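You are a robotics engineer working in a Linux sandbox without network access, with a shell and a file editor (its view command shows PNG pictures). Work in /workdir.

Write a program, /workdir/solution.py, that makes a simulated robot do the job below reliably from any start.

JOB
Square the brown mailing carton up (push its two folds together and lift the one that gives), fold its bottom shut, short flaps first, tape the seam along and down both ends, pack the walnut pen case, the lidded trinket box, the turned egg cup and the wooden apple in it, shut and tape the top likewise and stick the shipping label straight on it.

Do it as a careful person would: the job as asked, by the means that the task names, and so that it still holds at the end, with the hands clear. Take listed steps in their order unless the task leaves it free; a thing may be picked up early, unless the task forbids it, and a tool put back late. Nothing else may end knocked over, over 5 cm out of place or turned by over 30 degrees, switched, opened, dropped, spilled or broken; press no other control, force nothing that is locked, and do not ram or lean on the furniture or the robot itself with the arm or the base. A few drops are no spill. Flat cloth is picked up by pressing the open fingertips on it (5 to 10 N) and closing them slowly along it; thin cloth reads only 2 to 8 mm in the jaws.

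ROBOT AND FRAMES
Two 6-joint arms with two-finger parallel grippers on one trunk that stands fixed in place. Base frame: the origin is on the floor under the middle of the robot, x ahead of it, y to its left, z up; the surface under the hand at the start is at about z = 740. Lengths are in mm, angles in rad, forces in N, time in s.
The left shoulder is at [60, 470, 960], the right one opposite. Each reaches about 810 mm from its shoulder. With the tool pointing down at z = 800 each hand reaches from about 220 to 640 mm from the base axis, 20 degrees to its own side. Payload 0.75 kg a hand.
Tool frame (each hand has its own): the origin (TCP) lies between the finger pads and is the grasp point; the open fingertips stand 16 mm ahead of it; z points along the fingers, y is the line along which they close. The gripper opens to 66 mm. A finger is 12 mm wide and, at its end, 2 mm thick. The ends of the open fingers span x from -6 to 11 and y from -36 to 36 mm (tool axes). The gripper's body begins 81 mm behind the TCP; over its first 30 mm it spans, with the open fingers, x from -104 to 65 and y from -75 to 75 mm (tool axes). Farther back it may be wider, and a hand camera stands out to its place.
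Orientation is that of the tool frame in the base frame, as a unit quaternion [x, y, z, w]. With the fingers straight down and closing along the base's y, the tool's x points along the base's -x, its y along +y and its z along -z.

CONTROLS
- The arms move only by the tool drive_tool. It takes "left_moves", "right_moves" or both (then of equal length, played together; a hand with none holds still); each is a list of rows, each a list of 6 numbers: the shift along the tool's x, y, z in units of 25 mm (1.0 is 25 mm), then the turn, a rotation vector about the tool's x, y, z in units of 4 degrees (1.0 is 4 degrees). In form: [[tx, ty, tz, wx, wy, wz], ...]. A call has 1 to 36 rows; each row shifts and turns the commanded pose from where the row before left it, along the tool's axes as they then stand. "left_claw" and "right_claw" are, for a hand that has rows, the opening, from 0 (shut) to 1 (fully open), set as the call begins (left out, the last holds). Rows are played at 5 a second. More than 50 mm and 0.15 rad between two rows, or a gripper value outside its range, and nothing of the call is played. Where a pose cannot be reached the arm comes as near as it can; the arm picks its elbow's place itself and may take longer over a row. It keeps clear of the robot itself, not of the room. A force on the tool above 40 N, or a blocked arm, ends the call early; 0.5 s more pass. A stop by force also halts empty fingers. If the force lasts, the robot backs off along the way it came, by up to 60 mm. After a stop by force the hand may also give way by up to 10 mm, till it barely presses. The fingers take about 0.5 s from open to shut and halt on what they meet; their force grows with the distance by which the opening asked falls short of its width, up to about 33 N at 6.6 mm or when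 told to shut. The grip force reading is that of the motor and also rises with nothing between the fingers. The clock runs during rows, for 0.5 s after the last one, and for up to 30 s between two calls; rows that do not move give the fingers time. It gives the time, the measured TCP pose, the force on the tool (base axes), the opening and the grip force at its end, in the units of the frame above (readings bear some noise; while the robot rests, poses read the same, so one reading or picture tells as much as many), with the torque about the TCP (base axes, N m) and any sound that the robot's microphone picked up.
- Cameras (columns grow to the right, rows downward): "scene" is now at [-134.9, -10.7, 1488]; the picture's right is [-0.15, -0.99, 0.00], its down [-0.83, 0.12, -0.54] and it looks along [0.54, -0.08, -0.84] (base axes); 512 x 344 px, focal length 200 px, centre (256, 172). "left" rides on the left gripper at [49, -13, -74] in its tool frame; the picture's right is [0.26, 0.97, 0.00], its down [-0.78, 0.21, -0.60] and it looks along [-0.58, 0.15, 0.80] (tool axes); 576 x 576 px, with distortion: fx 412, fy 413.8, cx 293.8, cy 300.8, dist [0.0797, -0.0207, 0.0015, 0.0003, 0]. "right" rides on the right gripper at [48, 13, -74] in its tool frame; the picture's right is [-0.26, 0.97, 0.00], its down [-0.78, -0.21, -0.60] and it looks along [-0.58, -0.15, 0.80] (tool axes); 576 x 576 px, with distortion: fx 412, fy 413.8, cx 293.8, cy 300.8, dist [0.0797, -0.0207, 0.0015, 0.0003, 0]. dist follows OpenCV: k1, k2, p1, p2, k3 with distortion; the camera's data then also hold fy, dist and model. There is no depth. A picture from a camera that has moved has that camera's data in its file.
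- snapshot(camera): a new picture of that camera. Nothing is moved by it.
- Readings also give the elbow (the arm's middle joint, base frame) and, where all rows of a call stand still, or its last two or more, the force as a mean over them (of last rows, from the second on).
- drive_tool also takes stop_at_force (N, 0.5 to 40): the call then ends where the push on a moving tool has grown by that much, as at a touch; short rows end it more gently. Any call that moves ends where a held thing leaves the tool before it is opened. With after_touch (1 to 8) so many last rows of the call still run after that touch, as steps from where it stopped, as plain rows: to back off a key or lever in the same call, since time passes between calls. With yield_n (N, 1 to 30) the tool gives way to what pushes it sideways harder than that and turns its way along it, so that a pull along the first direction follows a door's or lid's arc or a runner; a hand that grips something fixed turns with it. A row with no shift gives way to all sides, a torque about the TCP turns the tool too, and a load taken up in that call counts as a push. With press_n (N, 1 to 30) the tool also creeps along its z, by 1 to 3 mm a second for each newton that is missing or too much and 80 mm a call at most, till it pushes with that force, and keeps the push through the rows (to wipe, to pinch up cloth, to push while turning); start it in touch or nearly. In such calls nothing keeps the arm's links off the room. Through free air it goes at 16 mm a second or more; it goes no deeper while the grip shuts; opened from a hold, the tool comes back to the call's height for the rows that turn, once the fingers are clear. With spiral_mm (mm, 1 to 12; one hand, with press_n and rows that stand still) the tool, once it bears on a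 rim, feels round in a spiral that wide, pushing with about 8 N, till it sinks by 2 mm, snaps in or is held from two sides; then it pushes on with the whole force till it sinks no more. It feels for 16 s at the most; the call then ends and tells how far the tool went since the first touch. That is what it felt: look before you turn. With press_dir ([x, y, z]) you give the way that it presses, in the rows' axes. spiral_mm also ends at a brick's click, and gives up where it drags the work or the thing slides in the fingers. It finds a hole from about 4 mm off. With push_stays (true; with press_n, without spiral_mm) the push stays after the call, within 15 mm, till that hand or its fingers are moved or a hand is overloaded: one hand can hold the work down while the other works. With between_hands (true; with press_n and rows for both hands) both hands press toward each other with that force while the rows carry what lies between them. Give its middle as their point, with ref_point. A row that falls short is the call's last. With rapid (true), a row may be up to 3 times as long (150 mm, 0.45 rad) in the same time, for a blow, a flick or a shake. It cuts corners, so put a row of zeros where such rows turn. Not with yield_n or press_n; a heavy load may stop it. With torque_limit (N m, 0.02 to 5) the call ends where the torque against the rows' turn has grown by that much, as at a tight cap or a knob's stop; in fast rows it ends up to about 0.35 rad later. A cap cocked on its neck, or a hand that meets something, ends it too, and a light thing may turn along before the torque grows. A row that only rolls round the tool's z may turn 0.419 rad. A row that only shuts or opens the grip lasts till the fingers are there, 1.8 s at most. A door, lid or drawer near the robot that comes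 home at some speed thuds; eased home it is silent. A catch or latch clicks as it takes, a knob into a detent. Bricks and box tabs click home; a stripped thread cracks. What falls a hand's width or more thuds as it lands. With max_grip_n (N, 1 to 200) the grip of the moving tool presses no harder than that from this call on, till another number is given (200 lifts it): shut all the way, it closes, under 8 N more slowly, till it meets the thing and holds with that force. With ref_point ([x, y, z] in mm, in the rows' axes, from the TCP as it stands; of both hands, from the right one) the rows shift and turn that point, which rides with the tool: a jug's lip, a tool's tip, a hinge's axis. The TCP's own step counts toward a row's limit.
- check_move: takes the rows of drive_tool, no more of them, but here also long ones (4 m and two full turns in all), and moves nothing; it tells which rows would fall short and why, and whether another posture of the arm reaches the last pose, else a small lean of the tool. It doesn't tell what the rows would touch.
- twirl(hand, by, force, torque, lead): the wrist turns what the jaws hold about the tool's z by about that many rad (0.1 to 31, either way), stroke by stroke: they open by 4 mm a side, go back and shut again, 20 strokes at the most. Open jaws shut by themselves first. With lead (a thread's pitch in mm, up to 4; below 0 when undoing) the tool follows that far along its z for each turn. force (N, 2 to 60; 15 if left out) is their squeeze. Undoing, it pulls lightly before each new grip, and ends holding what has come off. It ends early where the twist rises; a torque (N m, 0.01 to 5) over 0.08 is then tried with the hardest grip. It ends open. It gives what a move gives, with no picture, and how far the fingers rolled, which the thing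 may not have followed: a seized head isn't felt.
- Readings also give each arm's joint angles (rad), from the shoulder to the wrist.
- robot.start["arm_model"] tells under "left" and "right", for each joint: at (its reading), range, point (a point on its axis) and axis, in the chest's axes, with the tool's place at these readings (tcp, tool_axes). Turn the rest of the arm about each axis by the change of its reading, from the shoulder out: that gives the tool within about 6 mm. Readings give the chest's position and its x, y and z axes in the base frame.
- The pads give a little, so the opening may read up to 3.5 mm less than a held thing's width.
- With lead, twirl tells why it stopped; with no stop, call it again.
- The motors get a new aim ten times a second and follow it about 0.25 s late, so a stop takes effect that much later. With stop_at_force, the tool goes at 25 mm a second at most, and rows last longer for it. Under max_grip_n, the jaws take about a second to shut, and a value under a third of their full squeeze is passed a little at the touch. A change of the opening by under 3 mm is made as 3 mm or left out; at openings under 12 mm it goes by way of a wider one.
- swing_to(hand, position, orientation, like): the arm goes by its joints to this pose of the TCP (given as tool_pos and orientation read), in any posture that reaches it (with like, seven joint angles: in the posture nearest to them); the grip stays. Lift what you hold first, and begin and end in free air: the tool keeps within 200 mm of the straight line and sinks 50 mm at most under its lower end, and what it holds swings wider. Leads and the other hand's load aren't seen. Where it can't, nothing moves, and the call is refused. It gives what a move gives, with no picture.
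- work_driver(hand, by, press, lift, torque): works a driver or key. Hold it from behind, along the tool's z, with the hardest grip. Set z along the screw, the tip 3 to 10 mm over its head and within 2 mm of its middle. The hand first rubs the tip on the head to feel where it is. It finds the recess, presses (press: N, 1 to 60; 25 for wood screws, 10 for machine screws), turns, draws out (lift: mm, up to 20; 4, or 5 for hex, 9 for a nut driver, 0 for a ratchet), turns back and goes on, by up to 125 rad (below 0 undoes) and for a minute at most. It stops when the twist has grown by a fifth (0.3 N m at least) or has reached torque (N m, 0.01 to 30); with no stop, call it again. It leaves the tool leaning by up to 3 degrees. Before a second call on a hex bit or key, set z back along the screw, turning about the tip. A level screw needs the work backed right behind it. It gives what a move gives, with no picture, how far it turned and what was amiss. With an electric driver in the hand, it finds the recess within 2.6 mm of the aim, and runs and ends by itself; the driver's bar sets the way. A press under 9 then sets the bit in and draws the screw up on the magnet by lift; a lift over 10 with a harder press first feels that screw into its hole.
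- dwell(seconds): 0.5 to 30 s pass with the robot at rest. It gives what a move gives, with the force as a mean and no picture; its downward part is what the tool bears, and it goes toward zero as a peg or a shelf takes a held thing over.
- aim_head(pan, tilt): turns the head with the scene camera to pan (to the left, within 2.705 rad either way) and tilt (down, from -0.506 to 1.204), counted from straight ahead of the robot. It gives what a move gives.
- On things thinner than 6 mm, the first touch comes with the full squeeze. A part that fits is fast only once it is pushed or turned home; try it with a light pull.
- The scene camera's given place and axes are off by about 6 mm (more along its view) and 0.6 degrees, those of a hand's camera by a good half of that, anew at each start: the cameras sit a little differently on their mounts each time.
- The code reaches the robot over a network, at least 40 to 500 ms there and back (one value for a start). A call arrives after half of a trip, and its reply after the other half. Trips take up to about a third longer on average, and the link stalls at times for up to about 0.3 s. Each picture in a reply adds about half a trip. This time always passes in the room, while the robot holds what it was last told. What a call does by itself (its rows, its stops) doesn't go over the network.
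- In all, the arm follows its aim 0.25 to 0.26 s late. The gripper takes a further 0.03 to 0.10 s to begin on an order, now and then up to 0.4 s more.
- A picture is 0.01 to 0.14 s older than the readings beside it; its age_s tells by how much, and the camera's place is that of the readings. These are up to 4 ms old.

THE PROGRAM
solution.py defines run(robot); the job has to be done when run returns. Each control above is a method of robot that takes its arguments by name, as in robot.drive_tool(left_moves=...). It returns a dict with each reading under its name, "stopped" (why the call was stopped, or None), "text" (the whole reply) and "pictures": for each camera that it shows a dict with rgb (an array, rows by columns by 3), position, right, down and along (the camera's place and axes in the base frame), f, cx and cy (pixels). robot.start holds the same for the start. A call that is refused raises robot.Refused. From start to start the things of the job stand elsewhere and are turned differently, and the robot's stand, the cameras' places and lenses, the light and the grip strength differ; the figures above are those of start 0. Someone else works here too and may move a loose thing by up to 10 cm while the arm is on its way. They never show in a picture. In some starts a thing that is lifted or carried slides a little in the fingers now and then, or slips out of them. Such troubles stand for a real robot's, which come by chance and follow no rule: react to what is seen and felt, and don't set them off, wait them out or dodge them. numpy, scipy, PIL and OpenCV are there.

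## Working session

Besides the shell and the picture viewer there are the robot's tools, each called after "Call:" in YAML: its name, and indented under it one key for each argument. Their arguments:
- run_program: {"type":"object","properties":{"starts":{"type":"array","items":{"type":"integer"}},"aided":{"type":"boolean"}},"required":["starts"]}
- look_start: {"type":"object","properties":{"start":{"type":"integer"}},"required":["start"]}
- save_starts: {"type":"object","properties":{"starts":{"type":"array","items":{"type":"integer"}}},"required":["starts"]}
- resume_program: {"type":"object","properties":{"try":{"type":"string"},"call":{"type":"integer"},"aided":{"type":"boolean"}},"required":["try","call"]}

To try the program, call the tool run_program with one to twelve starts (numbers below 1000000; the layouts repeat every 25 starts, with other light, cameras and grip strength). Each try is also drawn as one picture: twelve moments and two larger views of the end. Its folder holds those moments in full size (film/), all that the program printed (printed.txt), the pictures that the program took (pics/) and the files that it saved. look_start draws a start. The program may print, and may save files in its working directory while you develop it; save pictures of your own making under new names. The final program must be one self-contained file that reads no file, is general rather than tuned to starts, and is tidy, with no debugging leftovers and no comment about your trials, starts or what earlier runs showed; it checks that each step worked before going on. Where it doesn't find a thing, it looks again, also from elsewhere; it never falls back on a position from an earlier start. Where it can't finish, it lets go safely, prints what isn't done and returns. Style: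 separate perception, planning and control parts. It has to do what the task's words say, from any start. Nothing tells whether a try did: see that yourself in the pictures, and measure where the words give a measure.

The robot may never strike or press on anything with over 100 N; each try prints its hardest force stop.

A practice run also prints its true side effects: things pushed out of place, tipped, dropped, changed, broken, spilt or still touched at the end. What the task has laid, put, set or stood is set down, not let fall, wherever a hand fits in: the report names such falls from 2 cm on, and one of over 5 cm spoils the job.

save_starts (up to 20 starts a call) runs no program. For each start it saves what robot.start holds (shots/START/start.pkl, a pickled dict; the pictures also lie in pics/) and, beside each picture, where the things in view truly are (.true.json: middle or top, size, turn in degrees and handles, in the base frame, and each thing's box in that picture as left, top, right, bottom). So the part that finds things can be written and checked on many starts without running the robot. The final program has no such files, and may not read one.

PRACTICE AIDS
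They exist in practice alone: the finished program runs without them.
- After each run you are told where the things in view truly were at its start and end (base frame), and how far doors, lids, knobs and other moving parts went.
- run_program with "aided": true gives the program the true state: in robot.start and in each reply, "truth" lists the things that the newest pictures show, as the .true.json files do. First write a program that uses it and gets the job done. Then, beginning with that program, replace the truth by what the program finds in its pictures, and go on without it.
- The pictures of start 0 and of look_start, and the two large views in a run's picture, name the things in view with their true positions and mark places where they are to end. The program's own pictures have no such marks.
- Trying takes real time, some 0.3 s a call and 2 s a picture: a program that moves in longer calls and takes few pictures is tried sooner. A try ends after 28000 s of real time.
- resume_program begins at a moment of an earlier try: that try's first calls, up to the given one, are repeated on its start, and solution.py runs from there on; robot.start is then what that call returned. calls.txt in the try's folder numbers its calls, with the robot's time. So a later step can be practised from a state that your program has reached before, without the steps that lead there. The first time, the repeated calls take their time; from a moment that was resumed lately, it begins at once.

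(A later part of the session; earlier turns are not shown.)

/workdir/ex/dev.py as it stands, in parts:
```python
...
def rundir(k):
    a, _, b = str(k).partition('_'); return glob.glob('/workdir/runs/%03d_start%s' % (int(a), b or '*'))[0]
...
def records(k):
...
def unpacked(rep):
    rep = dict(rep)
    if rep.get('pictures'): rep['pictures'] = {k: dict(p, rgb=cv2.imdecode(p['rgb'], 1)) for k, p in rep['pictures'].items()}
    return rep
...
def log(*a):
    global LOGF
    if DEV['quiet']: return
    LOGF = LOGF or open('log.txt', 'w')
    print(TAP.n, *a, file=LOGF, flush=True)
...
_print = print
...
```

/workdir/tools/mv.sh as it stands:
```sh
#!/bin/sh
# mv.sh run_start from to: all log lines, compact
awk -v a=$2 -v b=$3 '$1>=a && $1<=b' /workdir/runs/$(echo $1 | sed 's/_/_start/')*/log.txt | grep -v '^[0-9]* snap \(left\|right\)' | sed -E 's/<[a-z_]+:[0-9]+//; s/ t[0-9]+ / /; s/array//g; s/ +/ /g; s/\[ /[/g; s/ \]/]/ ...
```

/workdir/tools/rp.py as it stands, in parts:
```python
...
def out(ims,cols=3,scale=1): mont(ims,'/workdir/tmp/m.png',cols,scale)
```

```bash
cd /workdir && W=170 tools/mv.sh 067_10 322 403 | grep -v "begin\|settle\|lay_gun\|park\|claw" | cut -c1-130; for s in 0 2 6 8 10; do echo "== $s"; grep -h "heard: snap\|HELD\|TRACK run_tape\|TRACK check_tape" runs/067_start$s/log.txt | sed 's/array//g; s/  */ /g' | cut -c1-110 | head -14; done
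```

```text
326 take_gun:2194| r [411 -517 768] lag [1 0 0] F [1 0 1] gap 50
332 take_gun:2198| r [454 -551 905] lag [-0 0 2] F [2 -1 -6] gap 21
332 WAY tape the seam room 17 cost 6 right
338 snap scene bbf=90 bw=90 fbf=90 ftf=1 lbf=90 ltf=-0 lw=90 rbf=90
338 TRACK run_tape:2590 [345 -89 861] yaw -40 lean 90 [90 90 90 90] err [1 -3 0] spread 1 yaw 1 0s
339 snap scene bbf=90 bw=90 fbf=90 ftf=1 lbf=90 ltf=-0 lw=90 rbf=90
340 HELD (([1, 0 , 1]), ([-0 , -2, 0])) 1s
340 WAY tape the seam room 17 cost 6 right
341 run_tape:2612| l [290 -39 930] lag [-0 -0 0] F [-1 -1 17] push [-0 0 -16] gap 33
342 roll:2609| r [444 -175 866] lag [-0 0 -0] F [-3 1 -3] push [0 0 0] gap 21
343 roll:2609| r [442 -171 863] lag [-0 -0 0] F [-3 0 -4] push [0 0 0] gap 21
344 roll:2609| r [438 -169 862] lag [1 -0 -0] F [1 0 -2] push [0 0 0] gap 21
345 roll:2609| r [431 -164 861] lag [5 -3 0] F [9 -3 -8] push [-5 4 0] gap 21
346 roll:2609| r [431 -164 861] lag [5 -3 0] F [8 -3 -7] push [-4 5 0] gap 21
347 roll:2609| r [431 -163 864] lag [5 -4 3] F [7 -2 -8] push [-3 4 0] gap 21
348 TEXT heard: rip
348 roll:2609| r [431 -163 875] lag [5 -4 1] F [6 -2 -8] push [-3 4 1] gap 21
349 roll:2609| r [431 -163 886] lag [4 -4 0] F [5 -3 -8] push [-3 4 1] gap 21
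350 roll:2609| r [431 -163 896] lag [5 -4 -2] F [7 -1 -8] push [-2 3 1] gap 21
351 roll:2609| r [431 -163 902] lag [5 -4 -0] F [7 -1 -6] push [-2 3 1] gap 21
352 roll:2609| r [430 -163 910] lag [6 -4 -0] F [7 -1 -5] push [-2 3 0] gap 21
353 TEXT heard: rip
353 run_tape:2625| r [415 -145 925] lag [16 -17 -8] F [5 1 -5] push [-1 3 2] gap 21
354 run_tape:2631| r [410 -146 924] lag [3 -1 1] F [3 0 -2] push [0 1 -4] gap 21
355 roll:2609| r [409 -147 923] lag [0 2 2] F [3 1 1] push [1 1 -8] gap 21
356 roll:2609| r [409 -147 924] lag [0 2 2] F [3 0 1] push [2 2 -8] gap 21
357 run_tape:2633| r [408 -147 924] lag [1 2 1] F [3 3 -1] push [0 1 -8] gap 21
358 run_tape:2635| l [289 -39 957] lag [0 -0 3] F [1 0 -2] gap 34
358 WAY hold the carton room 60 cost 0 left
361 run_tape:2638| l [344 0 927] lag [-0 -0 -0] F [1 1 5] gap 40
362 run_tape:2639| l [344 0 927] lag [-0 -0 0] F [1 -1 19] push [-0 -0 -18] gap 40
363 TEXT heard: rip
363 roll:2609| r [407 -143 924] lag [2 -1 1] F [2 3 -2] push [2 2 -5] gap 21
364 TEXT heard: rip
364 roll:2609| r [409 -146 925] lag [0 1 0] F [1 0 1] push [3 3 -5] gap 21
365 roll:2609| r [394 -132 925] lag [-0 0 0] F [0 -3 -1] push [3 3 -5] gap 21
366 roll:2609| r [372 -112 925] lag [-0 0 0] F [0 -3 -1] push [3 3 -5] gap 21
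367 roll:2609| r [345 -89 925] lag [0 0 0] F [0 -3 -1] push [3 3 -5] gap 21
368 TEXT heard: snap
368 roll:2609| r [321 -68 925] lag [-3 1 0] F [0 -4 0] push [3 4 -5] gap 21
369 roll:2609| r [296 -47 925] lag [-0 0 0] F [0 -2 -1] push [3 4 -5] gap 21
370 roll:2609| r [279 -29 924] lag [-2 -0 1] F [0 -3 0] push [3 4 -5] gap 21
371 TEXT heard: rip
371 roll:2609| r [270 -23 925] lag [-1 -0 0] F [1 -3 0] push [2 3 -5] gap 21
372 roll:2609| r [259 -13 921] lag [0 -3 -0] F [0 -2 -3] push [1 3 0] gap 21
373 roll:2609| r [252 -8 914] lag [0 -1 0] F [1 -4 -3] push [1 2 0] gap 21
374 roll:2609| r [252 -7 900] lag [1 -3 1] F [0 -2 -2] push [1 1 0] gap 21
375 roll:2609| r [253 -10 894] lag [1 -0 -0] F [-2 3 -1] push [3 -1 0] gap 21
376 roll:2609| r [253 -10 882] lag [0 -0 -0] F [-3 2 -2] push [3 -1 0] gap 21
377 TEXT heard: snap, rip
377 roll:2609| r [253 -10 868] lag [0 -0 -0] F [-3 2 -2] push [3 -1 0] gap 21
378 roll:2609| r [253 -10 857] lag [0 -0 0] F [-3 2 -3] push [3 -1 0] gap 21
379 run_tape:2652| r [215 18 866] lag [0 3 5] F [-1 4 -6] gap 21
380 run_tape:2654| r [170 60 1108] lag [1 -0 5] F [1 1 -7] gap 21
381 run_tape:2655| l [343 0 927] lag [-0 0 -0] F [-2 4 6] gap 40
382 run_tape:2656| l [378 41 999] lag [-1 -1 1] F [0 0 -2] gap 40
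384 WAY take the tape gun room 44 cost 0 right
385 TEXT heard: snap
389 snap scene rbf=90 rtf=0 rw=90
390 HELD (([4, 0 , -2]), ([-0 , -0, 0])) 0s
398 snap scene fbf=90
400 TRACK check_tape:2662 [342 -85 861] yaw -41 lean 90 [90 90 90 90] err [1 -0 0] spread 0 yaw 0 0s
403 PRINT Trouble with the step 'tape the bottom': the tape isn't on all of the seam.
403 at attempt:2786 > tape:2773 > check_tape:2673
403 PRINT failed at call 403
== 0
383 TRACK run_tape:2590<tape:2770 [352. -73.8 861.8] yaw -48.1 lean 90.0 [90. 90. 90. 90.] err [6.3 2.5 0.1] s
385 HELD (([-0.5, 0. , 1.5]), ([-0. , -1.2, 0. ])) 0.9s
427 TEXT heard: snap
441 HELD (([-0.4, 0. , -0.8]), ([-0. , -1.5, 0. ])) 0.9s
451 TRACK check_tape:2662<tape:2773 [346.6 -72.7 861.8] yaw -47.8 lean 90.0 [90. 90. 90. 90.] err [2.2 3.1 0.8
878 HELD (([ 0.7, 0. , -2.5]), ([ 0. , -1.9, 0. ])) 0.8s
== 2
388 TRACK run_tape:2590<tape:2770 [340.1 -88.8 861.8] yaw -43.3 lean 90.0 [90. 90. 90. 90.] err [ 0.9 -1.3 0.1
390 HELD (([0.6, 0. , 0.8]), ([-0. , -0.5, -0. ])) 0.9s
433 TEXT heard: snap
447 HELD (([ 2.2, 0. , -1. ]), ([-0. , -1.2, -0. ])) 1.0s
457 TRACK check_tape:2662<tape:2773 [338.7 -86.9 861.8] yaw -43.8 lean 90.0 [90. 90. 90. 90.] err [2. 0.4 0.8]
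== 6
375 TRACK run_tape:2590<tape:2770 [353.3 -80. 861.8] yaw -42.1 lean 90.0 [90. 90. 90. 90.] err [ 0.8 -1.3 0.8]
377 HELD (([1.8, 0. , 2.8]), ([ 0. , 0.9, -0. ])) 0.9s
418 TEXT heard: snap
431 HELD (([ 3.8, 0. , -4.7]), ([-0. , -0.7, 0. ])) 1.0s
441 TRACK check_tape:2662<tape:2773 [353.3 -78.3 861.8] yaw -43.5 lean 90.0 [90. 90. 90. 90.] err [1.2 0.3 0.8
863 HELD (([ 5.8, 0. , -2. ]), ([-0., 0., 0.])) 0.9s
909 HELD (([ 5.1, 0. , -2. ]), ([ 0. , 0.5, -0. ])) 0.9s
955 HELD (([ 4.9, 0. , -1.4]), ([0. , 0.7, 0. ])) 0.9s
== 8
365 TRACK run_tape:2590<tape:2770 [341.4 -89.8 861.8] yaw -42.5 lean 90.0 [90. 90. 90. 90.] err [-0.9 -0.6 0.8
367 HELD (([-0.7, 0. , 3.4]), ([ 0. , -6.3, -0. ])) 0.9s
399 TEXT heard: snap
416 TEXT heard: snap
423 HELD (([0.8, 0. , 3.5]), ([ 0. , -4.8, -0. ])) 1.0s
437 TRACK check_tape:2662<tape:2773 [319.4 -67.1 861.8] yaw -43.3 lean 90.0 [90. 90. 90. 90.] err [ 0.5 -1. 0.
476 TRACK run_tape:2590<tape:2770 [319.6 -67.4 861.8] yaw -43.3 lean 90.0 [90. 90. 90. 90.] err [-1.1 -1.3 0.8
478 HELD (([0.6, 0. , 3.3]), ([-0. , -1.6, -0. ])) 1.0s
507 TEXT heard: snap
531 HELD (([-2.2, 0. , 2.2]), ([-0. , -3.7, -0. ])) 0.9s
543 TRACK check_tape:2662<tape:2773 [319.7 -66.4 861.8] yaw -42.9 lean 90.0 [90. 90. 90. 90.] err [ 0.2 -0.6 0
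583 TRACK run_tape:2590<tape:2770 [319.5 -67.1 861.8] yaw -43.1 lean 90.0 [90. 90. 90. 90.] err [-0.3 -0.8 0.1
585 HELD (([0.2, 0. , 2.4]), ([-0. , -6.3, -0. ])) 1.0s
616 TEXT heard: snap
== 10
338 TRACK run_tape:2590<tape:2770 [345.4 -89.2 861.8] yaw -40.7 lean 90.0 [90. 90. 90. 90.] err [ 1.3 -3.1 0.8
340 HELD (([1.7, 0. , 1.9]), ([-0. , -2.3, 0. ])) 1.0s
368 TEXT heard: snap
377 TEXT heard: snap, rip
385 TEXT heard: snap
390 HELD (([ 4.2, 0. , -2.2]), ([-0. , -0.1, 0. ])) 0.9s
400 TRACK check_tape:2662<tape:2773 [342.5 -85.5 861.8] yaw -41.1 lean 90.0 [90. 90. 90. 90.] err [ 1. -0.6 0.
439 TRACK run_tape:2590<tape:2770 [343.3 -86.9 861.8] yaw -40.4 lean 90.0 [90. 90. 90. 90.] err [ 0.7 -2.3 0.8
441 HELD (([-1.7, 0. , 2.9]), ([-0. , -1.5, -0. ])) 1.0s
469 TEXT heard: snap
486 TEXT heard: snap
493 HELD (([ 2.7, 0. , -0.6]), ([-0., -4., -0.])) 0.9s
505 TRACK check_tape:2662<tape:2773 [342. -82.7 861.8] yaw -40.6 lean 90.0 [90. 90. 90. 90.] err [ 0.8 -1.2 0.
545 TRACK run_tape:2590<tape:2770 [342.6 -84.3 861.8] yaw -39.9 lean 90.0 [90. 90. 90. 90.] err [ 0.4 -3. 0.8]
```

```bash
cd /workdir && cat > tmp/v1.py <<'E'
exec(open('/workdir/tools/rp.py').read())
ims=[]
for src,lo,hi in (('67_8',436,442),('67_10',398,404),('67_0',0,0)):
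    R=records(src)
    if not lo:
        import re
        n=[int(l.split()[0]) for l in open(rundir(src)+'/log.txt') if 'TRACK check_tape' in l][0]; lo,hi=n,n+8
    for n in range(lo,hi):
        name,a,rep=R[n]
        if name=='snapshot' and n>lo+1:
            im=unpacked(rep)['pictures'][a['camera']]['rgb'][...,::-1]
            ims.append((255*(im/255.)**.7).astype(np.uint8)); _print(src,n,a)
out(ims,3,0.7)
E
python3 tmp/v1.py
```

```text
67_8 440 {'camera': 'left'}
67_10 400 {'camera': 'right'}
67_10 402 {'camera': 'left'}
67_0 453 {'camera': 'left'}
67_0 457 {'camera': 'right'}
```

View /workdir/tmp/m.png

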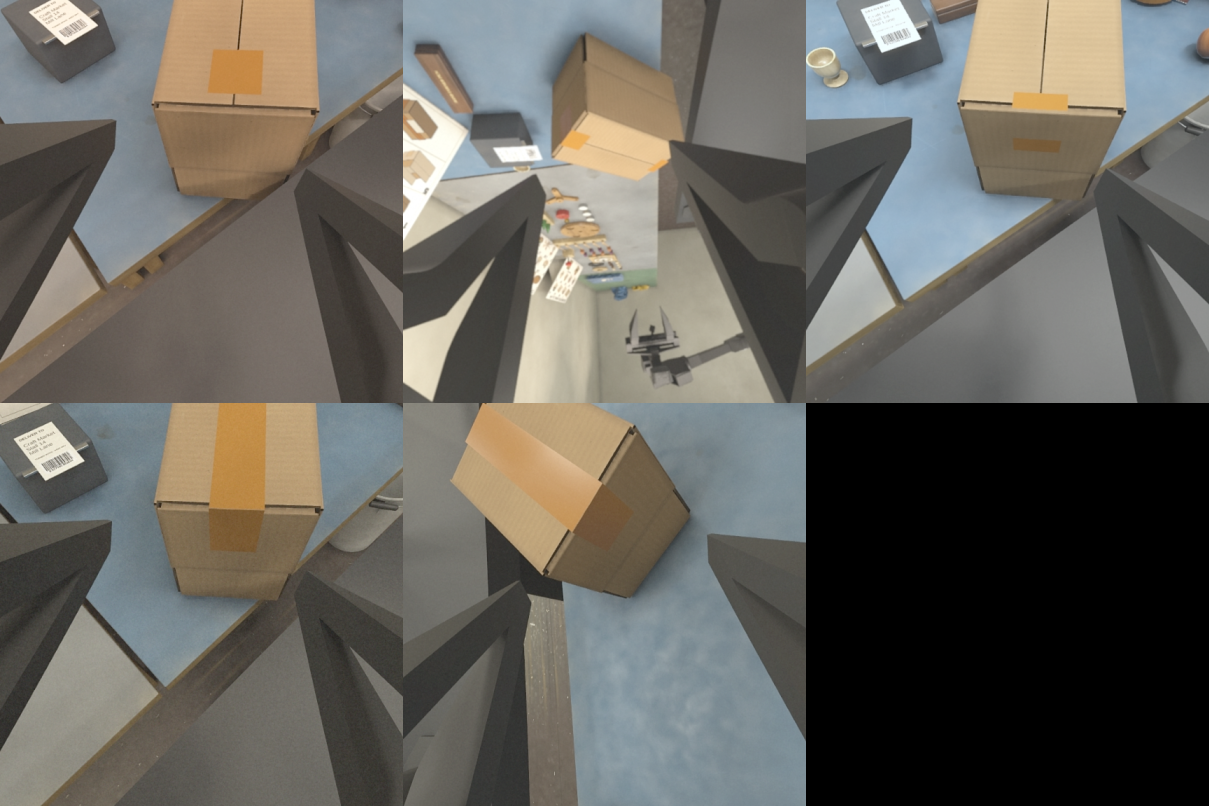

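```bash
cd /workdir && for r in "0 398 430" "2 403 434" "6 390 419"; do set -- $r; echo "== $1"; awk -v a=$2 -v b=$3 '$1>=a && $1<=b' runs/067_start$1/log.txt | grep "| r \|heard" | grep -v "begin\|settle" | sed -E 's/ t[0-9]+ [^|]*\| r//; s/ +/ /g; s/TEXT heard://; s/gap.*//; s/push.*\[(.*)\]/p \1/' | awk '{ if ($2 ~ /^(rip|snap)/) {s=$2 $3} else {print $0, s; s=""} }'; done; echo == 10;  awk -v a=469 -v b=505 '$1>=a-14 && $1<=a+6' runs/067_start10/log.txt | grep "| r \|heard" | sed -E 's/ t[0-9]+ [^|]*\| r//; s/ +/ /g; s/TEXT heard://; s/gap.*//; s/push.*\[(.*)\]/p \1/'
```

```text
== 0
398 [ 420.4 -148.4 926.3] lag [ 7.7 -10.3 -8.5] F [ 6 0 -4] p 1.2 5.8 2.   rip
399 [ 412.4 -141. 927.5] lag [ 15.7 -17.6 -7.7] F [ 2 0 -6] p 1. 6.1 2.   
400 [ 411.9 -141. 926.1] lag [ 0.4 -0.1 -0.1] F [ 3 1 -1] p  3.6 3.2 -4.   
401 [ 410. -140.6 925.6] lag [-1.3 3.5 0.4] F [4 2 0] p  3.7 3.3 -8.   
402 [ 407.5 -138.6 925.8] lag [1.3 1.5 0.2] F [1 0 0] p  4. 4.2 -8.   
403 [ 407.4 -138.8 925.8] lag [1.3 1.8 0.2] F [1 1 0] p  3.6 3.2 -8.   
409 [ 409.9 -137.2 926.7] lag [-1.1 0.1 -0.7] F [-2 -3 0] p  4.5 4.2 -5.   rip
410 [ 410.7 -137.7 927. ] lag [-2. 0.7 -1. ] F [-2 -3 2] p  4.1 4. -5.   
411 [ 399.4 -126.5 926.7] lag [-4. 4.3 -0.7] F [-1 -3 1] p  3.5 3.8 -5.   rip
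412 [ 378.3 -100.8 926.3] lag [-3. 0.9 -0.3] F [ 0 -3 1] p  2.8 4.5 -5.   rip
413 [353.1 -74.7 926. ] lag [-1.1 0.9 0. ] F [-1 -4 2] p  1.9 4.2 -5.   rip
414 [329.7 -47.6 926.2] lag [-1.1 -0.1 -0.2] F [ 0 -4 2] p  1.7 4.4 -5.   rip
415 [310.5 -25. 925.7] lag [-2. -0.4 0.3] F [ 0 -5 3] p  1.3 4. -5.   rip
416 [293.9 -6.3 925.5] lag [-2. -0.5 0.5] F [ 0 -5 1] p  0.5 3.4 -5.   rip
417 [285.5 -0. 924.9] lag [-0.3 0.7 1.1] F [ 1 -4 3] p -0.2 2.8 -5.   rip
418 [270.8 14.1 918.4] lag [ 6.4 -4.6 2.4] F [ 1 -4 -2] p -0.2 3. 0.4  
419 [271.1 17.3 917. ] lag [-0.2 -0.8 -2.2] F [-1 -4 -2] p 0.6 2.1 0.6  
420 [268.6 19.8 896.8] lag [ 2.3 -3.3 5. ] F [ 0 -4 -4] p 0.5 1.6 0.   
421 [270.9 18.8 894.9] lag [ 0.7 -3. -1.1] F [-4 5 -2] p  3. -2. 1.3  rip
422 [271.1 17.5 882.9] lag [ 0.4 -1.6 -1.1] F [-4 5 -3] p  2.4 -2.6 1.1  
423 [271.1 17.4 867.5] lag [ 0.5 -1.5 0.3] F [-3 4 -3] p  2.1 -2.8 0.9  rip
424 [271. 17. 856.9] lag [ 0.6 -1.2 0.9] F [-3 2 -1] p  1.8 -3.1 1.   
425 [273.4 14.8 854.6] lag [-1.8 1. 3.2] F [-3 7 -6] p  1.6 -3.2 1.3  
426 [274.6 14. 855.3] lag [-3. 1.8 2.5] F [-2 9 -6] p  1.1 -3.7 2.5  
427 [273.4 15.4 862.7] lag [-1.8 0.4 -4.9] F [-3 8 -3] p  0.5 -4.3 3.6  snap
428 [240.7 49.8 866.6] lag [-2.5 3.3 5.2] F [ 1 -4 -4] p 0. 0. 0.  
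429 [ 200.7 96.9 1102.2] lag [-1.3 -1.7 9.1] F [-1 1 -7] p 0. 0. 0.  
== 2
403 [ 418.3 -157.9 923.9] lag [ 4.7 -9.1 -6.1] F [ 5 -2 -2] p -0.4 4.7 2.   rip
404 [ 417.1 -158.5 924.5] lag [ 5.9 -8.5 -4.7] F [ 2 -2 -4] p -0.6 5. 2.   
405 [ 403.3 -146.7 927.8] lag [ 19.7 -20.3 -6. ] F [ 0 0 -6] p -0.9 5.3 2.   
406 [ 399.7 -146.9 925.1] lag [ 2.7 -0.6 0.9] F [ 3 2 -1] p  2.2 2.3 -4.   rip
407 [ 399.8 -147.6 923.8] lag [2.1 0.5 2.2] F [4 1 2] p  3.1 2.7 -8.   
408 [ 400.5 -146.7 923.9] lag [ 1.4 -0.5 2.1] F [4 2 1] p  4. 3.3 -8.   
409 [ 400.1 -146.3 924. ] lag [ 1.8 -0.8 2. ] F [2 0 2] p  2.2 2.3 -8.   
415 [ 402.8 -146.5 925. ] lag [-0.9 -0.6 1. ] F [3 2 1] p  3.4 3. -5.   
416 [ 404.8 -147. 925.7] lag [-2.9 -0.1 0.3] F [0 0 3] p  2.9 2.6 -5.   rip
417 [ 391.8 -135.4 925.1] lag [-4.5 2. 0.9] F [ 0 -2 1] p  1.7 2. -5.   rip
418 [ 367.7 -111.9 924.7] lag [-2.1 -0.9 1.3] F [ 0 -3 1] p  0.5 1.8 -5.   rip
419 [340.7 -88.7 924.6] lag [-0.7 -0.1 1.4] F [ 0 -3 3] p -0.5 1. -5.   rip
420 [314.3 -65.1 924.1] lag [0.3 0.3 1.9] F [-1 -4 2] p -0.8 0.8 -5.   rip
421 [293.8 -43.2 924. ] lag [-1.1 -1. 2. ] F [ 1 -4 2] p -0.6 1. -5.   rip
422 [275.7 -26.8 923.5] lag [-1.1 -0.3 2.5] F [ 0 -4 2] p -1.2 0.3 -5.   rip
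423 [266.8 -19.8 923.1] lag [ 0.5 -0.4 2.9] F [ 1 -3 1] p -1.6 -0.1 -5.   rip
424 [253.8 -8.3 916.8] lag [ 4.8 -3.6 4. ] F [ 0 -3 -3] p -1.8 -0.2 1.   
425 [252.6 -4. 913.8] lag [-0.8 -1.4 1. ] F [ 1 -4 -3] p -1.5 -1.1 1.9  
426 [249.7 -4. 901.9] lag [ 2.1 -1.4 -0.1] F [ 0 -2 -2] p -2.1 -2. 2.3  
427 [252.1 -5.1 895.5] lag [ 0.3 -1.1 -1.7] F [-3 4 -2] p  0.7 -4.3 2.2  rip
428 [252.1 -6.1 882.5] lag [ 0.4 -0.1 -0.7] F [-2 3 -2] p  0.6 -4.5 1.8  
429 [252.3 -6.2 866.9] lag [0.1 0. 0.9] F [-2 3 -3] p  0.7 -4.4 1.6  
430 [252.2 -6.1 857.1] lag [ 0.2 -0.1 0.7] F [-4 3 -2] p  0.7 -4.4 1.8  rip
431 [254.1 -7.9 853.8] lag [-1.6 1.7 4. ] F [-3 5 -7] p  0.7 -4.4 2.   
432 [256.9 -7.8 856. ] lag [-4.4 1.6 1.8] F [-2 6 -6] p  0.5 -4.6 3.4  
433 [254.6 -6.6 857.9] lag [-2.1 0.4 -0.1] F [-4 7 -6] p -0.4 -5.5 4.4  snap
434 [217.8 27. 865.7] lag [-1.7 1.2 6.1] F [ 1 -3 -4] p 0. 0. 0.  
== 6
390 [ 432.9 -149.2 922. ] lag [ 5. -7.1 -4.2] F [ 6 -2 -3] p -0.7 4.4 2.   rip
391 [ 419.4 -138.9 925.1] lag [ 18.5 -17.5 -5.3] F [ 1 0 -5] p -1. 4.7 2.   
392 [ 415.7 -138.4 924. ] lag [ 3.4 -1. 2. ] F [4 1 0] p  1.8 2. -4.   
393 [ 414.9 -139.5 923.1] lag [1.5 2.6 2.9] F [3 2 2] p  2.9 2.4 -8.   rip
394 [ 415.9 -137.8 923. ] lag [0.5 0.9 3. ] F [2 2 2] p  4. 3.7 -8.   
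395 [ 415.1 -138.8 923. ] lag [1.3 1.9 3. ] F [2 1 2] p  1.8 2. -8.   
400 [ 415.1 -135.4 924.3] lag [ 1.3 -1.5 1.7] F [3 3 0] p  2.9 3.1 -5.   
401 [ 419. -137.9 925.5] lag [-2.6 0.9 0.5] F [0 0 2] p  3.1 2.9 -5.   
402 [ 406. -126.9 924.9] lag [-4.5 3.4 1.1] F [-1 -3 2] p  2.2 2.6 -5.   rip
403 [ 380.7 -103.5 924.9] lag [-1.4 0. 1.1] F [-1 -4 2] p  1.3 3. -5.   
404 [354.5 -79.4 924.3] lag [-1.2 -0.5 1.7] F [ 0 -3 3] p  0.8 2.7 -5.   rip
405 [328.6 -56.4 924.1] lag [-1.3 -0.1 1.9] F [ 0 -3 1] p  0.3 2.2 -5.   rip
406 [307. -37.7 924. ] lag [-2. 1.3 2. ] F [ 1 -3 2] p -0.2 1.9 -5.   rip
407 [286.4 -18.9 923.6] lag [ 0.1 -0.8 2.4] F [ 1 -4 2] p -0.5 2.1 -5.   rip
408 [277.5 -12.7 923.3] lag [ 1.5 -0.3 2.7] F [ 2 -4 2] p -0.7 1.7 -5.   
409 [265.1 -0.9 914.6] lag [ 5. -4. 6.2] F [ 0 -3 -3] p -0.5 1.8 0.8  
410 [261.9 2.3 913.6] lag [ 1.3 -1. 1.2] F [ 1 -3 -4] p -0.5 0.7 2.3  
411 [262.8 2.1 901.7] lag [ 0.4 -0.7 0.1] F [ 0 -3 -3] p -0.3 0.5 2.5  
412 [264.5 0.7 896.3] lag [-0.6 0. -2.5] F [-3 3 -2] p  2.6 -2.4 2.6  rip
413 [263.9 -0.7 880.8] lag [0.1 1.4 1. ] F [-3 2 -2] p  2.5 -2.4 2.   rip
414 [264. -0.8 866.3] lag [-0. 1.5 1.5] F [-4 0 -2] p  2.9 -2. 2.1  rip
415 [265.2 0.6 858.4] lag [-1.3 0.1 -0.6] F [-3 2 -2] p  3.3 -1.6 2.4  
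416 [267. 0.5 854. ] lag [-3.1 0.2 3.8] F [-3 7 -6] p  3. -1.9 2.3  
417 [266.9 -1. 854.7] lag [-3. 1.7 3.1] F [-3 7 -6] p  2. -3. 3.9  
418 [265.2 0.1 856.7] lag [-1.3 0.6 1.1] F [-3 6 -7] p  1.5 -3.6 5.2  snap
419 [227.9 31. 866.6] lag [-1.1 3.2 5.2] F [ 0 -3 -4] p 0. 0. 0.  
== 10
455 [ 409.7 -146.2 924.9] lag [3. 0.2 1.1] F [ 4 1 -2] p  0.8 0.9 -4.  
456 [ 408.4 -146.1 924.1] lag [-0.4 4.1 1.9] F [4 2 1] p  2. 1.7 -8.  
457 [ 407.4 -144.1 924.4] lag [0.6 2.1 1.6] F [ 3 1 -1] p  2.8 3.1 -8.  
458 [ 407. -144. 924.3] lag [1. 2. 1.7] F [2 1 1] p  0.8 0.9 -8.  
464  rip
464 [ 405.9 -141.1 925.3] lag [ 2.1 -0.9 0.7] F [3 3 0] p  1.9 2.1 -5.  
465  rip
465 [ 408.3 -143.2 926. ] lag [-0.3 1.2 0. ] F [1 0 1] p  2.5 2.2 -5.  
466 [ 393.1 -130. 926.3] lag [-0.3 1. -0.3] F [-1 -3 -1] p  2.6 2.6 -5.  
467 [ 371.9 -110.9 926. ] lag [-1.9 1.3 -0. ] F [-1 -3 -1] p  2.7 2.9 -5.  
468 [342.9 -86.6 925.7] lag [ 0.4 -0.3 0.3] F [ 0 -3 0] p  2.3 3. -5.  
469  snap
469 [319.2 -65.1 925.7] lag [-2.5 0.9 0.3] F [ 0 -3 1] p  2.4 3. -5.  
470  rip
470 [294.7 -45.3 925.5] lag [-0.8 0.5 0.5] F [ 0 -3 0] p  1.7 2.9 -5.  
471 [275.5 -29. 925.3] lag [-0.7 0.4 0.7] F [ 0 -3 0] p  1.6 3. -5.  
472  rip
472 [267.5 -21.5 925.6] lag [-0.3 -0.6 0.4] F [ 1 -3 0] p  1.5 3. -5.  
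473 [256.2 -12.8 921.5] lag [ 1.9 -1.5 -0.7] F [ 1 -3 -2] p 1.2 2.7 0.2 
474 [250.2 -6.7 913. ] lag [ 0.7 -1.5 1.8] F [ 1 -3 -3] p  1.6 2.3 -0.2 
475 [250.2 -5.4 901.3] lag [ 0.7 -2.8 0.5] F [ 0 -4 -3] p 1.3 1.6 0.3 
```

```bash
cd /workdir && for r in "0 384 430" "2 389 434" "6 376 419" "8 367 410" "10 340 380"; do set -- $r; echo "== $1"; awk -v a=$2 -v b=$3 '$1>=a && $1<=b' runs/067_start$1/log.txt | grep "| r " | awk '{printf "%s:%s ", $1%100, $NF} END {print ""}'; done; sed -n '/^def grip_on/,/^def clear/p' src/62_handling.py
```

```text
== 0
87:21.6 88:21.6 89:21.6 90:21.6 91:21.6 92:21.6 93:21.6 94:21.6 95:21.6 96:21.6 97:21.6 98:21.6 99:21.6 0:21.6 1:21.6 2:21.6 3:21.6 9:21.6 10:21.6 11:21.6 12:21.6 13:21.6 14:21.6 15:21.6 16:21.6 17:21.6 18:21.6 19:21.6 20:21.6 21:21.6 22:21.9 23:21.9 24:21.9 25:21.9 26:22.2 27:22.2 28:22.2 29:22.2 
== 2
92:21.7 93:21.7 94:21.7 95:21.7 96:21.7 97:21.7 98:21.7 99:21.7 0:21.7 1:21.7 2:21.7 3:22.0 4:22.0 5:22.0 6:21.7 7:21.7 8:21.7 9:21.7 15:21.7 16:21.7 17:21.7 18:21.7 19:21.7 20:21.7 21:21.7 22:21.7 23:21.7 24:21.7 25:21.7 26:21.7 27:22.0 28:22.0 29:22.0 30:22.0 31:22.0 32:22.0 33:22.0 34:22.0 
== 6
79:21.6 80:21.6 81:21.6 82:21.6 83:21.6 84:21.6 85:21.6 86:21.6 87:21.6 88:21.6 89:21.6 90:21.6 91:21.6 92:21.6 93:21.6 94:21.6 95:21.6 0:21.6 1:21.6 2:21.6 3:21.6 4:21.6 5:21.6 6:21.6 7:21.6 8:21.6 9:21.6 10:21.6 11:21.6 12:21.6 13:21.6 14:21.6 15:21.6 16:21.6 17:21.6 18:21.8 19:21.8 
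== 8
69:21.8 70:21.8 71:21.8 72:21.8 73:21.8 74:21.8 75:21.8 76:21.8 77:21.8 78:22.0 79:22.1 80:22.4 81:22.4 82:22.4 83:22.4 84:21.8 85:22.0 86:23.1 87:23.1 94:21.8 95:21.8 96:21.8 97:21.8 98:21.8 99:21.8 0:21.8 1:21.8 2:21.8 3:21.8 4:21.8 5:22.0 6:22.8 7:24.4 8:26.3 9:27.4 10:27.6 
== 10
42:21.8 43:21.8 44:21.8 45:21.8 46:21.8 47:21.8 48:21.8 49:21.8 50:21.8 51:21.8 52:21.8 53:21.8 54:21.8 55:21.8 56:21.8 57:21.8 63:21.8 64:21.8 65:21.8 66:21.8 67:21.8 68:21.8 69:21.8 70:21.8 71:21.8 72:21.8 73:21.8 74:21.8 75:21.8 76:21.8 77:21.8 78:21.8 79:21.8 80:21.8 
def grip_on(cell, hand, name, pose):
    """Shuts a hand on a thing that stands at pose, and checks by the fingers' gap that it has it."""
    cell.body.claw(0, hand)
    if not -7 < hand.gap - THINGS[name].width < 4:
        raise Failed(f"the fingers missed the {name}")
    hand.held = (name, hand.aim.inverse() @ pose)
    del cell.things[name]


def let_go(cell, hand, gap, pose):
    """Opens a hand, which leaves the thing that it held at pose."""
    name = hand.held[0]
    if hand.gap < THINGS[name].width - 12:
        raise Failed(f"the {name} has slipped out")
    cell.body.claw(gap, hand)
    hand.held = hand.load = None
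    cell.things[name] = pose


def item_ways(cell, name, goals, tilts, rise=20, without=()):
    carton = cell.carton
    if carton.flaps[0, 0] < -45 * DEG:    # spread flaps give way
        carton = carton.folded(1.2 * SPREAD)
    return cell.planner([name, *without]).moving(THINGS[name], cell.things[name], goals,
                                                 cell.carton_blocks(carton), tilts, rise)


def move_item(cell, name, goals, tilts, rise=20):
    """Sets an item at the best of goals(), which gives (cost, pose) pairs, and returns its pose
    there. None if no hand can do that."""
    body, ready = cell.body, cell.approach(name, lambda: item_ways(cell, name, goals(), tilts, rise))
    if not ready:
        return None
    hand, (take, put) = ready
    body.move({hand: take[1].backed(45)})
    body.settle(hand)
    body.move({hand: take[1]}, 50)
    body.settle(hand)
    grip_on(cell, hand, name, take.detail)
    body.move({hand: take[2]}, 80)
    put_down(cell, put)
    return put.detail


def put_down(cell, way):
    body, hand = cell.body, cell.begin(way)
    body.move({hand: way[1]}, 80)
    body.settle(hand)
    body.move({hand: way[2].shifted(0.5 * Z)}, 30)
    let_go(cell, hand, way.gap, way.detail)
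    body.move({hand: way[3]}, 80)


def rake(cell, name):
    """Swings an item that is too far to be gripped nearer."""
    body = cell.body
    ready = cell.approach(name, lambda: cell.planner([name]).raking(THINGS[name], cell.things[name], cell.carton_blocks()))
    if not ready:
        return
    hand, (way,) = ready
    body.move({hand: way[1]}, 50)
    body.settle(hand)
    body.trace({hand: way[2:-1]}, 14, (6, 8))
    cell.things[name] = way.detail[-1]
    body.move({hand: way[-1]}, 60, pushes={hand: 0 * Z})


def take_gun(cell):
    """Lifts the tape gun with the right hand, and returns the pose in which it lay."""
    body, hand = cell.body, cell.right
    _, (way,) = cell.approach("tape gun", lambda: [cell.planner(["tape gun"]).taking_gun(cell.things["tape gun"])])
    pose = cell.things["tape gun"]
    body.move({hand: way[1].backed(35)})
    body.settle(hand)
    body.move({hand: way[1]}, 40)
    body.settle(hand)
    grip_on(cell, hand, "tape gun", way.detail)
    hand.load = (5.0, hand.held[1]([25, 0, 29]))
    body.move({hand: way[2:]}, 60)
    return pose


def lay_gun(cell, pose):
    body, hand = cell.body, cell.right
    for look in (True, False):
        way = cell.planner().taking_gun(pose, hand.held[1].inverse())
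        cell.go(hand, hand.arm.joints(way[-1], way.start))
        body.settle(hand)
        if not (look and cell.has_slid(hand, 8)):
            break
    body.move({hand: way[-2:1:-1]}, 60)
    hand.load = (2.0, hand.load[1])
    body.move({hand: way[1]}, 40)
    hand.load = None
    body.press({hand: 0 * Z}, 2)
    let_go(cell, hand, way.gap, way.detail)
    body.move({hand: way[0]})


def release(cell, hand):
    """Frees a hand from whatever it was doing: it sets down what it holds, opens and draws back."""
    body = cell.body
    hand.point = np.zeros(3)
    if hand in cell.parked():
        return
    body.press({hand: 0 * Z}, 2)
    if hand.held and hand.gap < THINGS[hand.held[0]].width - 12:
        name, held = hand.held
        cell.things[name] = on_table(*(hand.pose @ held).p[:2], (hand.pose @ held).yaw)
        hand.held = hand.load = None
    if not hand.held:
        body.claw(max(hand.gap, 24) if hand.gap > 0.5 else 0, hand)
        away = (hand.aim.backed(back).shifted(up * Z) for back, up in ((60, 25), (60, 0), (0, 60), (25, 10)))
        pose = next((pose for pose in away if hand.arm.spare(hand.arm.joints(pose, hand.q)) > 0), hand.aim)
        body.move({hand: pose}, 60)
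    elif hand.held[0] == "tape gun":
        lay_gun(cell, cell.gun_home)
    else:
        name, held = hand.held
        spots = spots_for(cell, name, now=hand.aim @ held)
        way = cell.planner().putting(hand.arm, THINGS[name], held.inverse(), spots, cell.carton_blocks())
        if not way:
            raise Failed(f"there is no place to set the {name} down")
        put_down(cell, way)


def gun_room(cell):
    """The room that it takes to lift the gun where it lies."""
    way = cell.planner(["tape gun", *ITEMS]).taking_gun(cell.things["tape gun"])
    return swept_room([way], [part for pose in way[1:] for part in GUN.blocks_at(pose @ GUN_GRIP.inverse())])


def spots_for(cell, name, keep_free=None, count=400, now=None):
    """Free places for a thing that stands on the table, or else is at the pose now."""
    rooms = [Room(blocks_of(cell.things, [name]) + cell.carton_blocks() + cell.fixtures), keep_free,
             name in ITEMS and gun_room(cell)]
    return free_spots(name, now or cell.things[name], cell.table, list(filter(None, rooms)), count)


def good_spots(cell, name, keep_free):
    """The free places from which an item can be packed later on."""
    planner = cell.planner(ITEMS)
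    return [(cost, spot) for cost, spot in spots_for(cell, name, keep_free, 30) if planner.packs_from(name, spot, 0)]


def put_aside(cell, name, keep_free):
    """Moves a thing out of the room that is to be kept free. False if that can't be done now."""
    if name in ITEMS:
        return any(move_item(cell, name, lambda: spots(cell, name, keep_free), ALL_GRIPS) for spots in (good_spots, spots_for))
    for _, spot in spots_for(cell, name, keep_free):
        try:
            cell.planner([name]).taking_gun(spot)
        except Failed:
            continue
        take_gun(cell)
        lay_gun(cell, spot)
        return True
    return False


def clear(cell, keep_free, names):
```

```bash
cd /workdir && W=175 tools/mv.sh 067_4 150 260 | grep -v "begin\|settle\|park\|claw" | cut -c1-175 | head -60
```

```text
154 open_out:2399| l [381 -29 754] lag [-1 -0 0] F [-3 6 8] push [-0 -0 -8] gap 0
155 raise_fold:2380| l [382 -30 754] lag [-1 -0 0] F [-1 8 9] push [0 -4 -8] gap 0| r [407 -396 757] lag [-1 -2 -0] F [1 -10 3] push [-0 6 -0] gap 66
156 raise_fold:2380| l [382 -30 754] lag [-1 -0 0] F [-1 15 10] push [0 -10 -8] gap 0| r [407 -396 757] lag [-1 -2 -0] F [-2 -17 4] push [-0 13 -0] gap 66
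157 raise_fold:2380| l [382 -29 754] lag [-1 -0 0] F [-1 14 9] push [0 -10 -8] gap 0| r [408 -395 770] lag [-2 -2 -0] F [2 -16 -2] push [-0 13 -0] gap 66
158 raise_fold:2380| l [382 -30 754] lag [-1 -0 0] F [-2 23 12] push [0 -21 -8] gap 0| r [408 -395 771] lag [-2 -2 -1] F [3 -22 -1] push [-0 24 -1] gap 66
159 raise_fold:2380| l [382 -30 754] lag [-1 -0 0] F [-1 25 11] push [0 -21 -8] gap 0| r [408 -395 778] lag [-2 -1 -2] F [1 -22 -2] push [-0 23 -1] gap 66
160 raise_fold:2380| l [382 -30 754] lag [-1 -0 0] F [-1 23 10] push [0 -19 -8] gap 0| r [408 -394 787] lag [-2 -0 -2] F [1 -23 0] push [-0 21 -2] gap 66
161 raise_fold:2380| l [382 -29 754] lag [-1 -0 0] F [0 20 13] push [0 -15 -8] gap 0| r [408 -389 797] lag [-2 -3 -3] F [-1 -23 1] push [-0 17 -2] gap 66
162 raise_fold:2380| l [382 -29 754] lag [-1 -0 0] F [-4 17 11] push [0 -11 -8] gap 0| r [408 -386 806] lag [-2 -3 -4] F [1 -17 2] push [-0 13 -2] gap 66
163 raise_fold:2380| l [382 -29 754] lag [-1 -0 0] F [-3 15 9] push [0 -8 -8] gap 0| r [408 -383 815] lag [-2 -2 -3] F [0 -15 3] push [-0 10 -2] gap 66
164 raise_fold:2380| l [382 -29 754] lag [-1 -0 0] F [-2 13 9] push [0 -6 -8] gap 0| r [409 -379 822] lag [-3 -1 -3] F [-2 -11 2] push [-0 7 -1] gap 66
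165 raise_fold:2380| l [382 -29 754] lag [-1 -0 0] F [-1 9 9] push [0 -4 -8] gap 0| r [408 -350 860] lag [-2 -0 -6] F [0 -8 3] push [-0 4 -1] gap 66
166 raise_fold:2380| l [380 -27 753] lag [-0 -0 -0] F [1 2 2] push [0 -2 -8] gap 0| r [403 -283 887] lag [1 -5 -4] F [-3 -3 2] push [-0 2 -1] gap 66
167 overfold:2419| r [404 -286 885] lag [0 -3 0] F [-3 -4 1] push [-0 2 -3] gap 66
168 overfold:2420| r [401 -276 882] lag [3 -6 5] F [-2 -4 1] push [-0 3 -13] gap 66
169 overfold:2421| r [403 -267 884] lag [1 3 5] F [-5 -9 4] push [-0 1 -13] gap 66
170 overfold:2422| l [383 -23 753] lag [-3 -4 -0] F [-1 3 -2] gap 0
171 overfold:2423| l [379 81 883] lag [-0 2 -2] F [3 -2 -2] gap 0
172 overfold:2424| r [399 -211 863] lag [5 -5 7] F [-3 -2 0] push [-0 1 -13] gap 66
173 overfold:2425| r [404 -158 831] lag [-0 -0 -2] F [-3 -5 2] gap 66
175 overfold:2427| r [404 -304 952] lag [0 -1 -1] F [1 -1 -2] gap 66
179 snap scene 
181 TRACK track_lean:2360 [421 -121 777] yaw -93 lean 29 [0 0 0 0] err [2 -0 -0] spread 0 yaw -0 1s
181 WAY stop the left fold room 24 cost 0 left
181 WAY lift the right fold there is no room or reach to lift the right fold
181 PRINT Trouble with the step 'square the carton up': there is no room or reach to lift the right fold.
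181 at attempt:2786 > <lambda>:2724 > square_up:2437 > open_out:2369 > squaring:1369 > way:1334
181 PRINT failed at call 181
184 snap scene 
186 TRACK track_lean:2360 [421 -120 777] yaw -93 lean 29 [0 0 0 0] err [2 -0 -0] spread 0 yaw -0 0s
186 WAY stop the left fold room 24 cost 0 left
186 WAY lift the right fold there is no room or reach to lift the right fold
186 PRINT Trouble with the step 'square the carton up': there is no room or reach to lift the right fold.
186 at attempt:2786 > <lambda>:2724 > square_up:2437 > open_out:2369 > squaring:1369 > way:1334
186 PRINT failed at call 186
189 snap scene 
191 TRACK track_lean:2360 [421 -120 777] yaw -93 lean 29 [0 0 0 0] err [2 -0 -0] spread 0 yaw -0 0s
191 WAY stop the left fold room 24 cost 0 left
191 WAY lift the right fold there is no room or reach to lift the right fold
191 PRINT Trouble with the step 'square the carton up': there is no room or reach to lift the right fold.
191 at attempt:2786 > <lambda>:2724 > square_up:2437 > open_out:2369 > squaring:1369 > way:1334
191 PRINT failed at call 191
194 snap scene 
196 TRACK track_lean:2360 [421 -120 777] yaw -93 lean 29 [0 0 0 0] err [2 -0 -0] spread 0 yaw -0 0s
196 WAY stop the left fold room 24 cost 0 left
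196 WAY lift the right fold there is no room or reach to lift the right fold
196 PRINT Trouble with the step 'square the carton up': there is no room or reach to lift the right fold.
196 at attempt:2786 > <lambda>:2724 > square_up:2437 > open_out:2369 > squaring:1369 > way:1334
196 PRINT failed at call 196
196 PRINT ended at call 196
```

```bash
cd /workdir && for s in 067_start0 067_start2 067_start4 067_start6 067_start8 067_start10 066_start0 066_start2 066_start8; do echo "== $s"; grep "overfold:\|TRACK track_lean" runs/$s/log.txt | grep -v "| l " | head -7 | sed -E 's/ t[0-9]+ [^|]*\| r//; s/ +/ /g; s/gap.*//; s/TRACK [^ ]*/TRACK/; s/err.*//; s/\[ /[/g' | tail -6; done
```

```text
== 067_start0
213 [413.7 -314.8 887.3] lag [-0.8 0.4 -1.2] F [-3 -4 3] push [-0.1 2.3 -3.3] 
214 [413.8 -305.3 889.3] lag [-1.2 -1.4 -1.4] F [-4 -6 13] push [-0.1 3.4 -13.6] 
215 [413.3 -288.4 891.4] lag [-1.3 -0. -1.8] F [-5 -5 14] push [-0.1 1.5 -13.9] 
218 [411.8 -226.4 880.7] lag [-1.4 -15.1 -10. ] F [1 3 19] push [-0.1 1.5 -13.9] 
219 [421.2 -193.3 851.5] lag [-12.9 9.3 -22.7] F [-8 -12 27] push [0. 0. 0.] 
221 [414. -330.5 949.6] lag [-0.6 0.6 1.4] F [0 0 -4] push [0. 0. 0.] 
== 067_start2
222 [386.9 -257.6 884.5] lag [0.3 -3.3 1.7] F [-2 -5 1] push [-0.1 2.3 -3.3] 
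223 [385.4 -250.4 885. ] lag [1.5 -2.7 3. ] F [-2 -5 8] push [-0.2 3.4 -13.6] 
224 [384.6 -234.4 886. ] lag [1.5 -0.5 3.6] F [-4 -6 9] push [-0.1 1.5 -13.9] 
227 [380. -184.4 864.3] lag [3.9 -3.6 6.5] F [-2 -3 3] push [-0.1 1.5 -13.9] 
228 [385.3 -127.5 841.3] lag [-4.1 -3. -12.4] F [-5 -10 16] push [0. 0. 0.] 
230 [387.6 -274.7 952.4] lag [0.3 -1.6 -1.4] F [0 0 -2] push [0. 0. 0.] 
== 067_start4
167 [404.1 -286.8 885.7] lag [0.8 -3.4 0.5] F [-3 -4 1] push [-0. 2.3 -3.3] 
168 [401.6 -276.3 882.1] lag [3.3 -6.3 5.8] F [-2 -4 1] push [-0. 3.4 -13.6] 
169 [403.4 -267.8 884.2] lag [1.3 3.7 5.4] F [-5 -9 4] push [-0. 1.5 -13.9] 
172 [399. -211.5 863.7] lag [5.3 -5.9 7.1] F [-3 -2 0] push [-0. 1.5 -13.9] 
173 [404.6 -158.8 831.5] lag [-0.9 -0.9 -2.6] F [-3 -5 2] push [0. 0. 0.] 
175 [404.6 -304.2 952.7] lag [0.5 -1.5 -1.7] F [1 -1 -2] push [0. 0. 0.] 
== 067_start6
209 [398.1 -291.9 886.3] lag [0.6 -1.4 -0.1] F [-3 -4 2] push [-0. 2.3 -3.3] 
210 [398.6 -285.1 887.1] lag [0.1 -0.5 0.8] F [-3 -6 10] push [-0. 3.4 -13.6] 
211 [398.4 -265.2 889.8] lag [0.2 -2.1 -0.2] F [-5 -5 12] push [-0. 1.5 -13.9] 
214 [395.7 -216.1 864.5] lag [2.6 -4.3 6.3] F [-3 -3 3] push [-0. 1.5 -13.9] 
215 [403.8 -163.1 842.3] lag [-5.8 0.3 -13.5] F [-6 -8 16] push [0. 0. 0.] 
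217 [398.7 -308.7 953.5] lag [0.2 -0.1 -2.5] F [1 0 -2] push [0. 0. 0.] 
== 067_start8
204 [401.9 -258.4 885.2] lag [1.2 -1.2 0.9] F [-3 -5 1] push [-0.3 2.3 -3.3] 
205 [401.2 -249.4 887.6] lag [0.9 -2.6 0.3] F [-4 -7 12] push [-0.5 3.4 -13.6] 
206 [398.6 -230.3 889.3] lag [0.9 -3.5 0.3] F [-5 -6 13] push [-0.2 1.4 -13.9] 
209 [389.8 -183.7 863. ] lag [3.3 -3.7 7.8] F [-2 -4 4] push [-0.2 1.4 -13.9] 
210 [392.6 -128. 839.9] lag [-7.4 -2.3 -11. ] F [-5 -8 14] push [0. 0. 0.] 
212 [405.3 -275.6 949.3] lag [-0.1 0.6 1.8] F [0 0 -3] push [0. 0. 0.] 
== 067_start10
167 [396.5 -247.3 880.4] lag [3.6 -2.5 5.7] F [-2 -5 2] push [-0.4 2.3 -3.3] 
168 [392.5 -235.7 881.7] lag [6.4 -6.6 6.2] F [-3 -4 9] push [-0.5 3.3 -13.6] 
169 [393.7 -228.8 883.1] lag [2.2 4.7 6.5] F [-5 -12 11] push [-0.2 1.4 -13.9] 
172 [380.1 -173.4 858.1] lag [8.4 -4.4 12.7] F [-2 -3 3] push [-0.2 1.4 -13.9] 
173 [383.4 -119.4 841.4] lag [-4. -1.6 -12.5] F [-4 -9 20] push [0. 0. 0.] 
175 [399.9 -263.2 946.7] lag [2.7 -1.9 4.4] F [1 1 -2] push [0. 0. 0.] 
== 066_start0
197 [423.1 -317.7 887.5] lag [0.7 -2.8 -1.3] F [-4 -4 0] push [-0.1 2.3 -3.3] 
198 [419.9 -305.7 886.2] lag [3.7 -7.1 1.7] F [-5 -5 6] push [-0.2 3.9 -15.5] 
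199 [419.8 -291.8 886.6] lag [2.9 -1.6 3.7] F [-4 -5 6] push [-0.1 1.7 -15.9] 
202 [419.5 -272.2 885.5] lag [2.5 -1.7 4.5] F [-3 -3 0] push [-0. 0.6 -12. ] 
203 [420.1 -246.1 885.4] lag [0.8 -1.4 -0.3] F [-2 -3 0] push [-0. 0.1 -4. ] 
204 [419. -176.4 840.2] lag [-0.9 1.3 -3.3] F [-4 -6 1] push [0. 0. 0.] 
== 066_start2
202 [368.6 -274. 887.3] lag [0.4 -1.9 -1.1] F [-4 -4 4] push [0.3 2.3 -3.3] 
203 [369.2 -264.6 889.3] lag [0.7 -3.7 -1.3] F [-4 -6 16] push [0.4 3.8 -15.5] 
204 [371.2 -245.8 891.5] lag [0.8 -3.2 -1.2] F [-4 -5 14] push [0.2 1.7 -15.9] 
207 [373.5 -226.9 891. ] lag [0.7 -2.6 -1. ] F [-4 -3 10] push [0.1 0.6 -12. ] 
208 [376.5 -202. 886.3] lag [0.6 -1.3 -1.2] F [-1 -2 4] push [0. 0.1 -4. ] 
209 [389.2 -134. 849.8] lag [-4.3 2.7 -12.9] F [-6 -8 15] push [0. 0. 0.] 
== 066_start8
226 [396.8 -251.7 886.2] lag [-1. -2.3 -0.1] F [-2 -5 1] push [-0.3 2.3 -3.3] 
227 [395.4 -242.9 888.2] lag [-0.6 -3.3 -0.2] F [-3 -8 14] push [-0.5 3.8 -15.5] 
228 [392.5 -222.7 890.3] lag [-0.1 -4.4 -0. ] F [-4 -5 13] push [-0.2 1.7 -15.9] 
231 [389.3 -203.8 889.8] lag [0.7 -3.9 0.2] F [-3 -3 11] push [-0.1 0.6 -12. ] 
232 [385.8 -178.7 884.7] lag [0.9 -2.8 0.4] F [-5 -4 4] push [-0. 0.1 -4. ] 
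233 [384.6 -111.9 848.8] lag [-6.9 2.4 -11.9] F [-7 -11 17] push [0. 0. 0.] 
```

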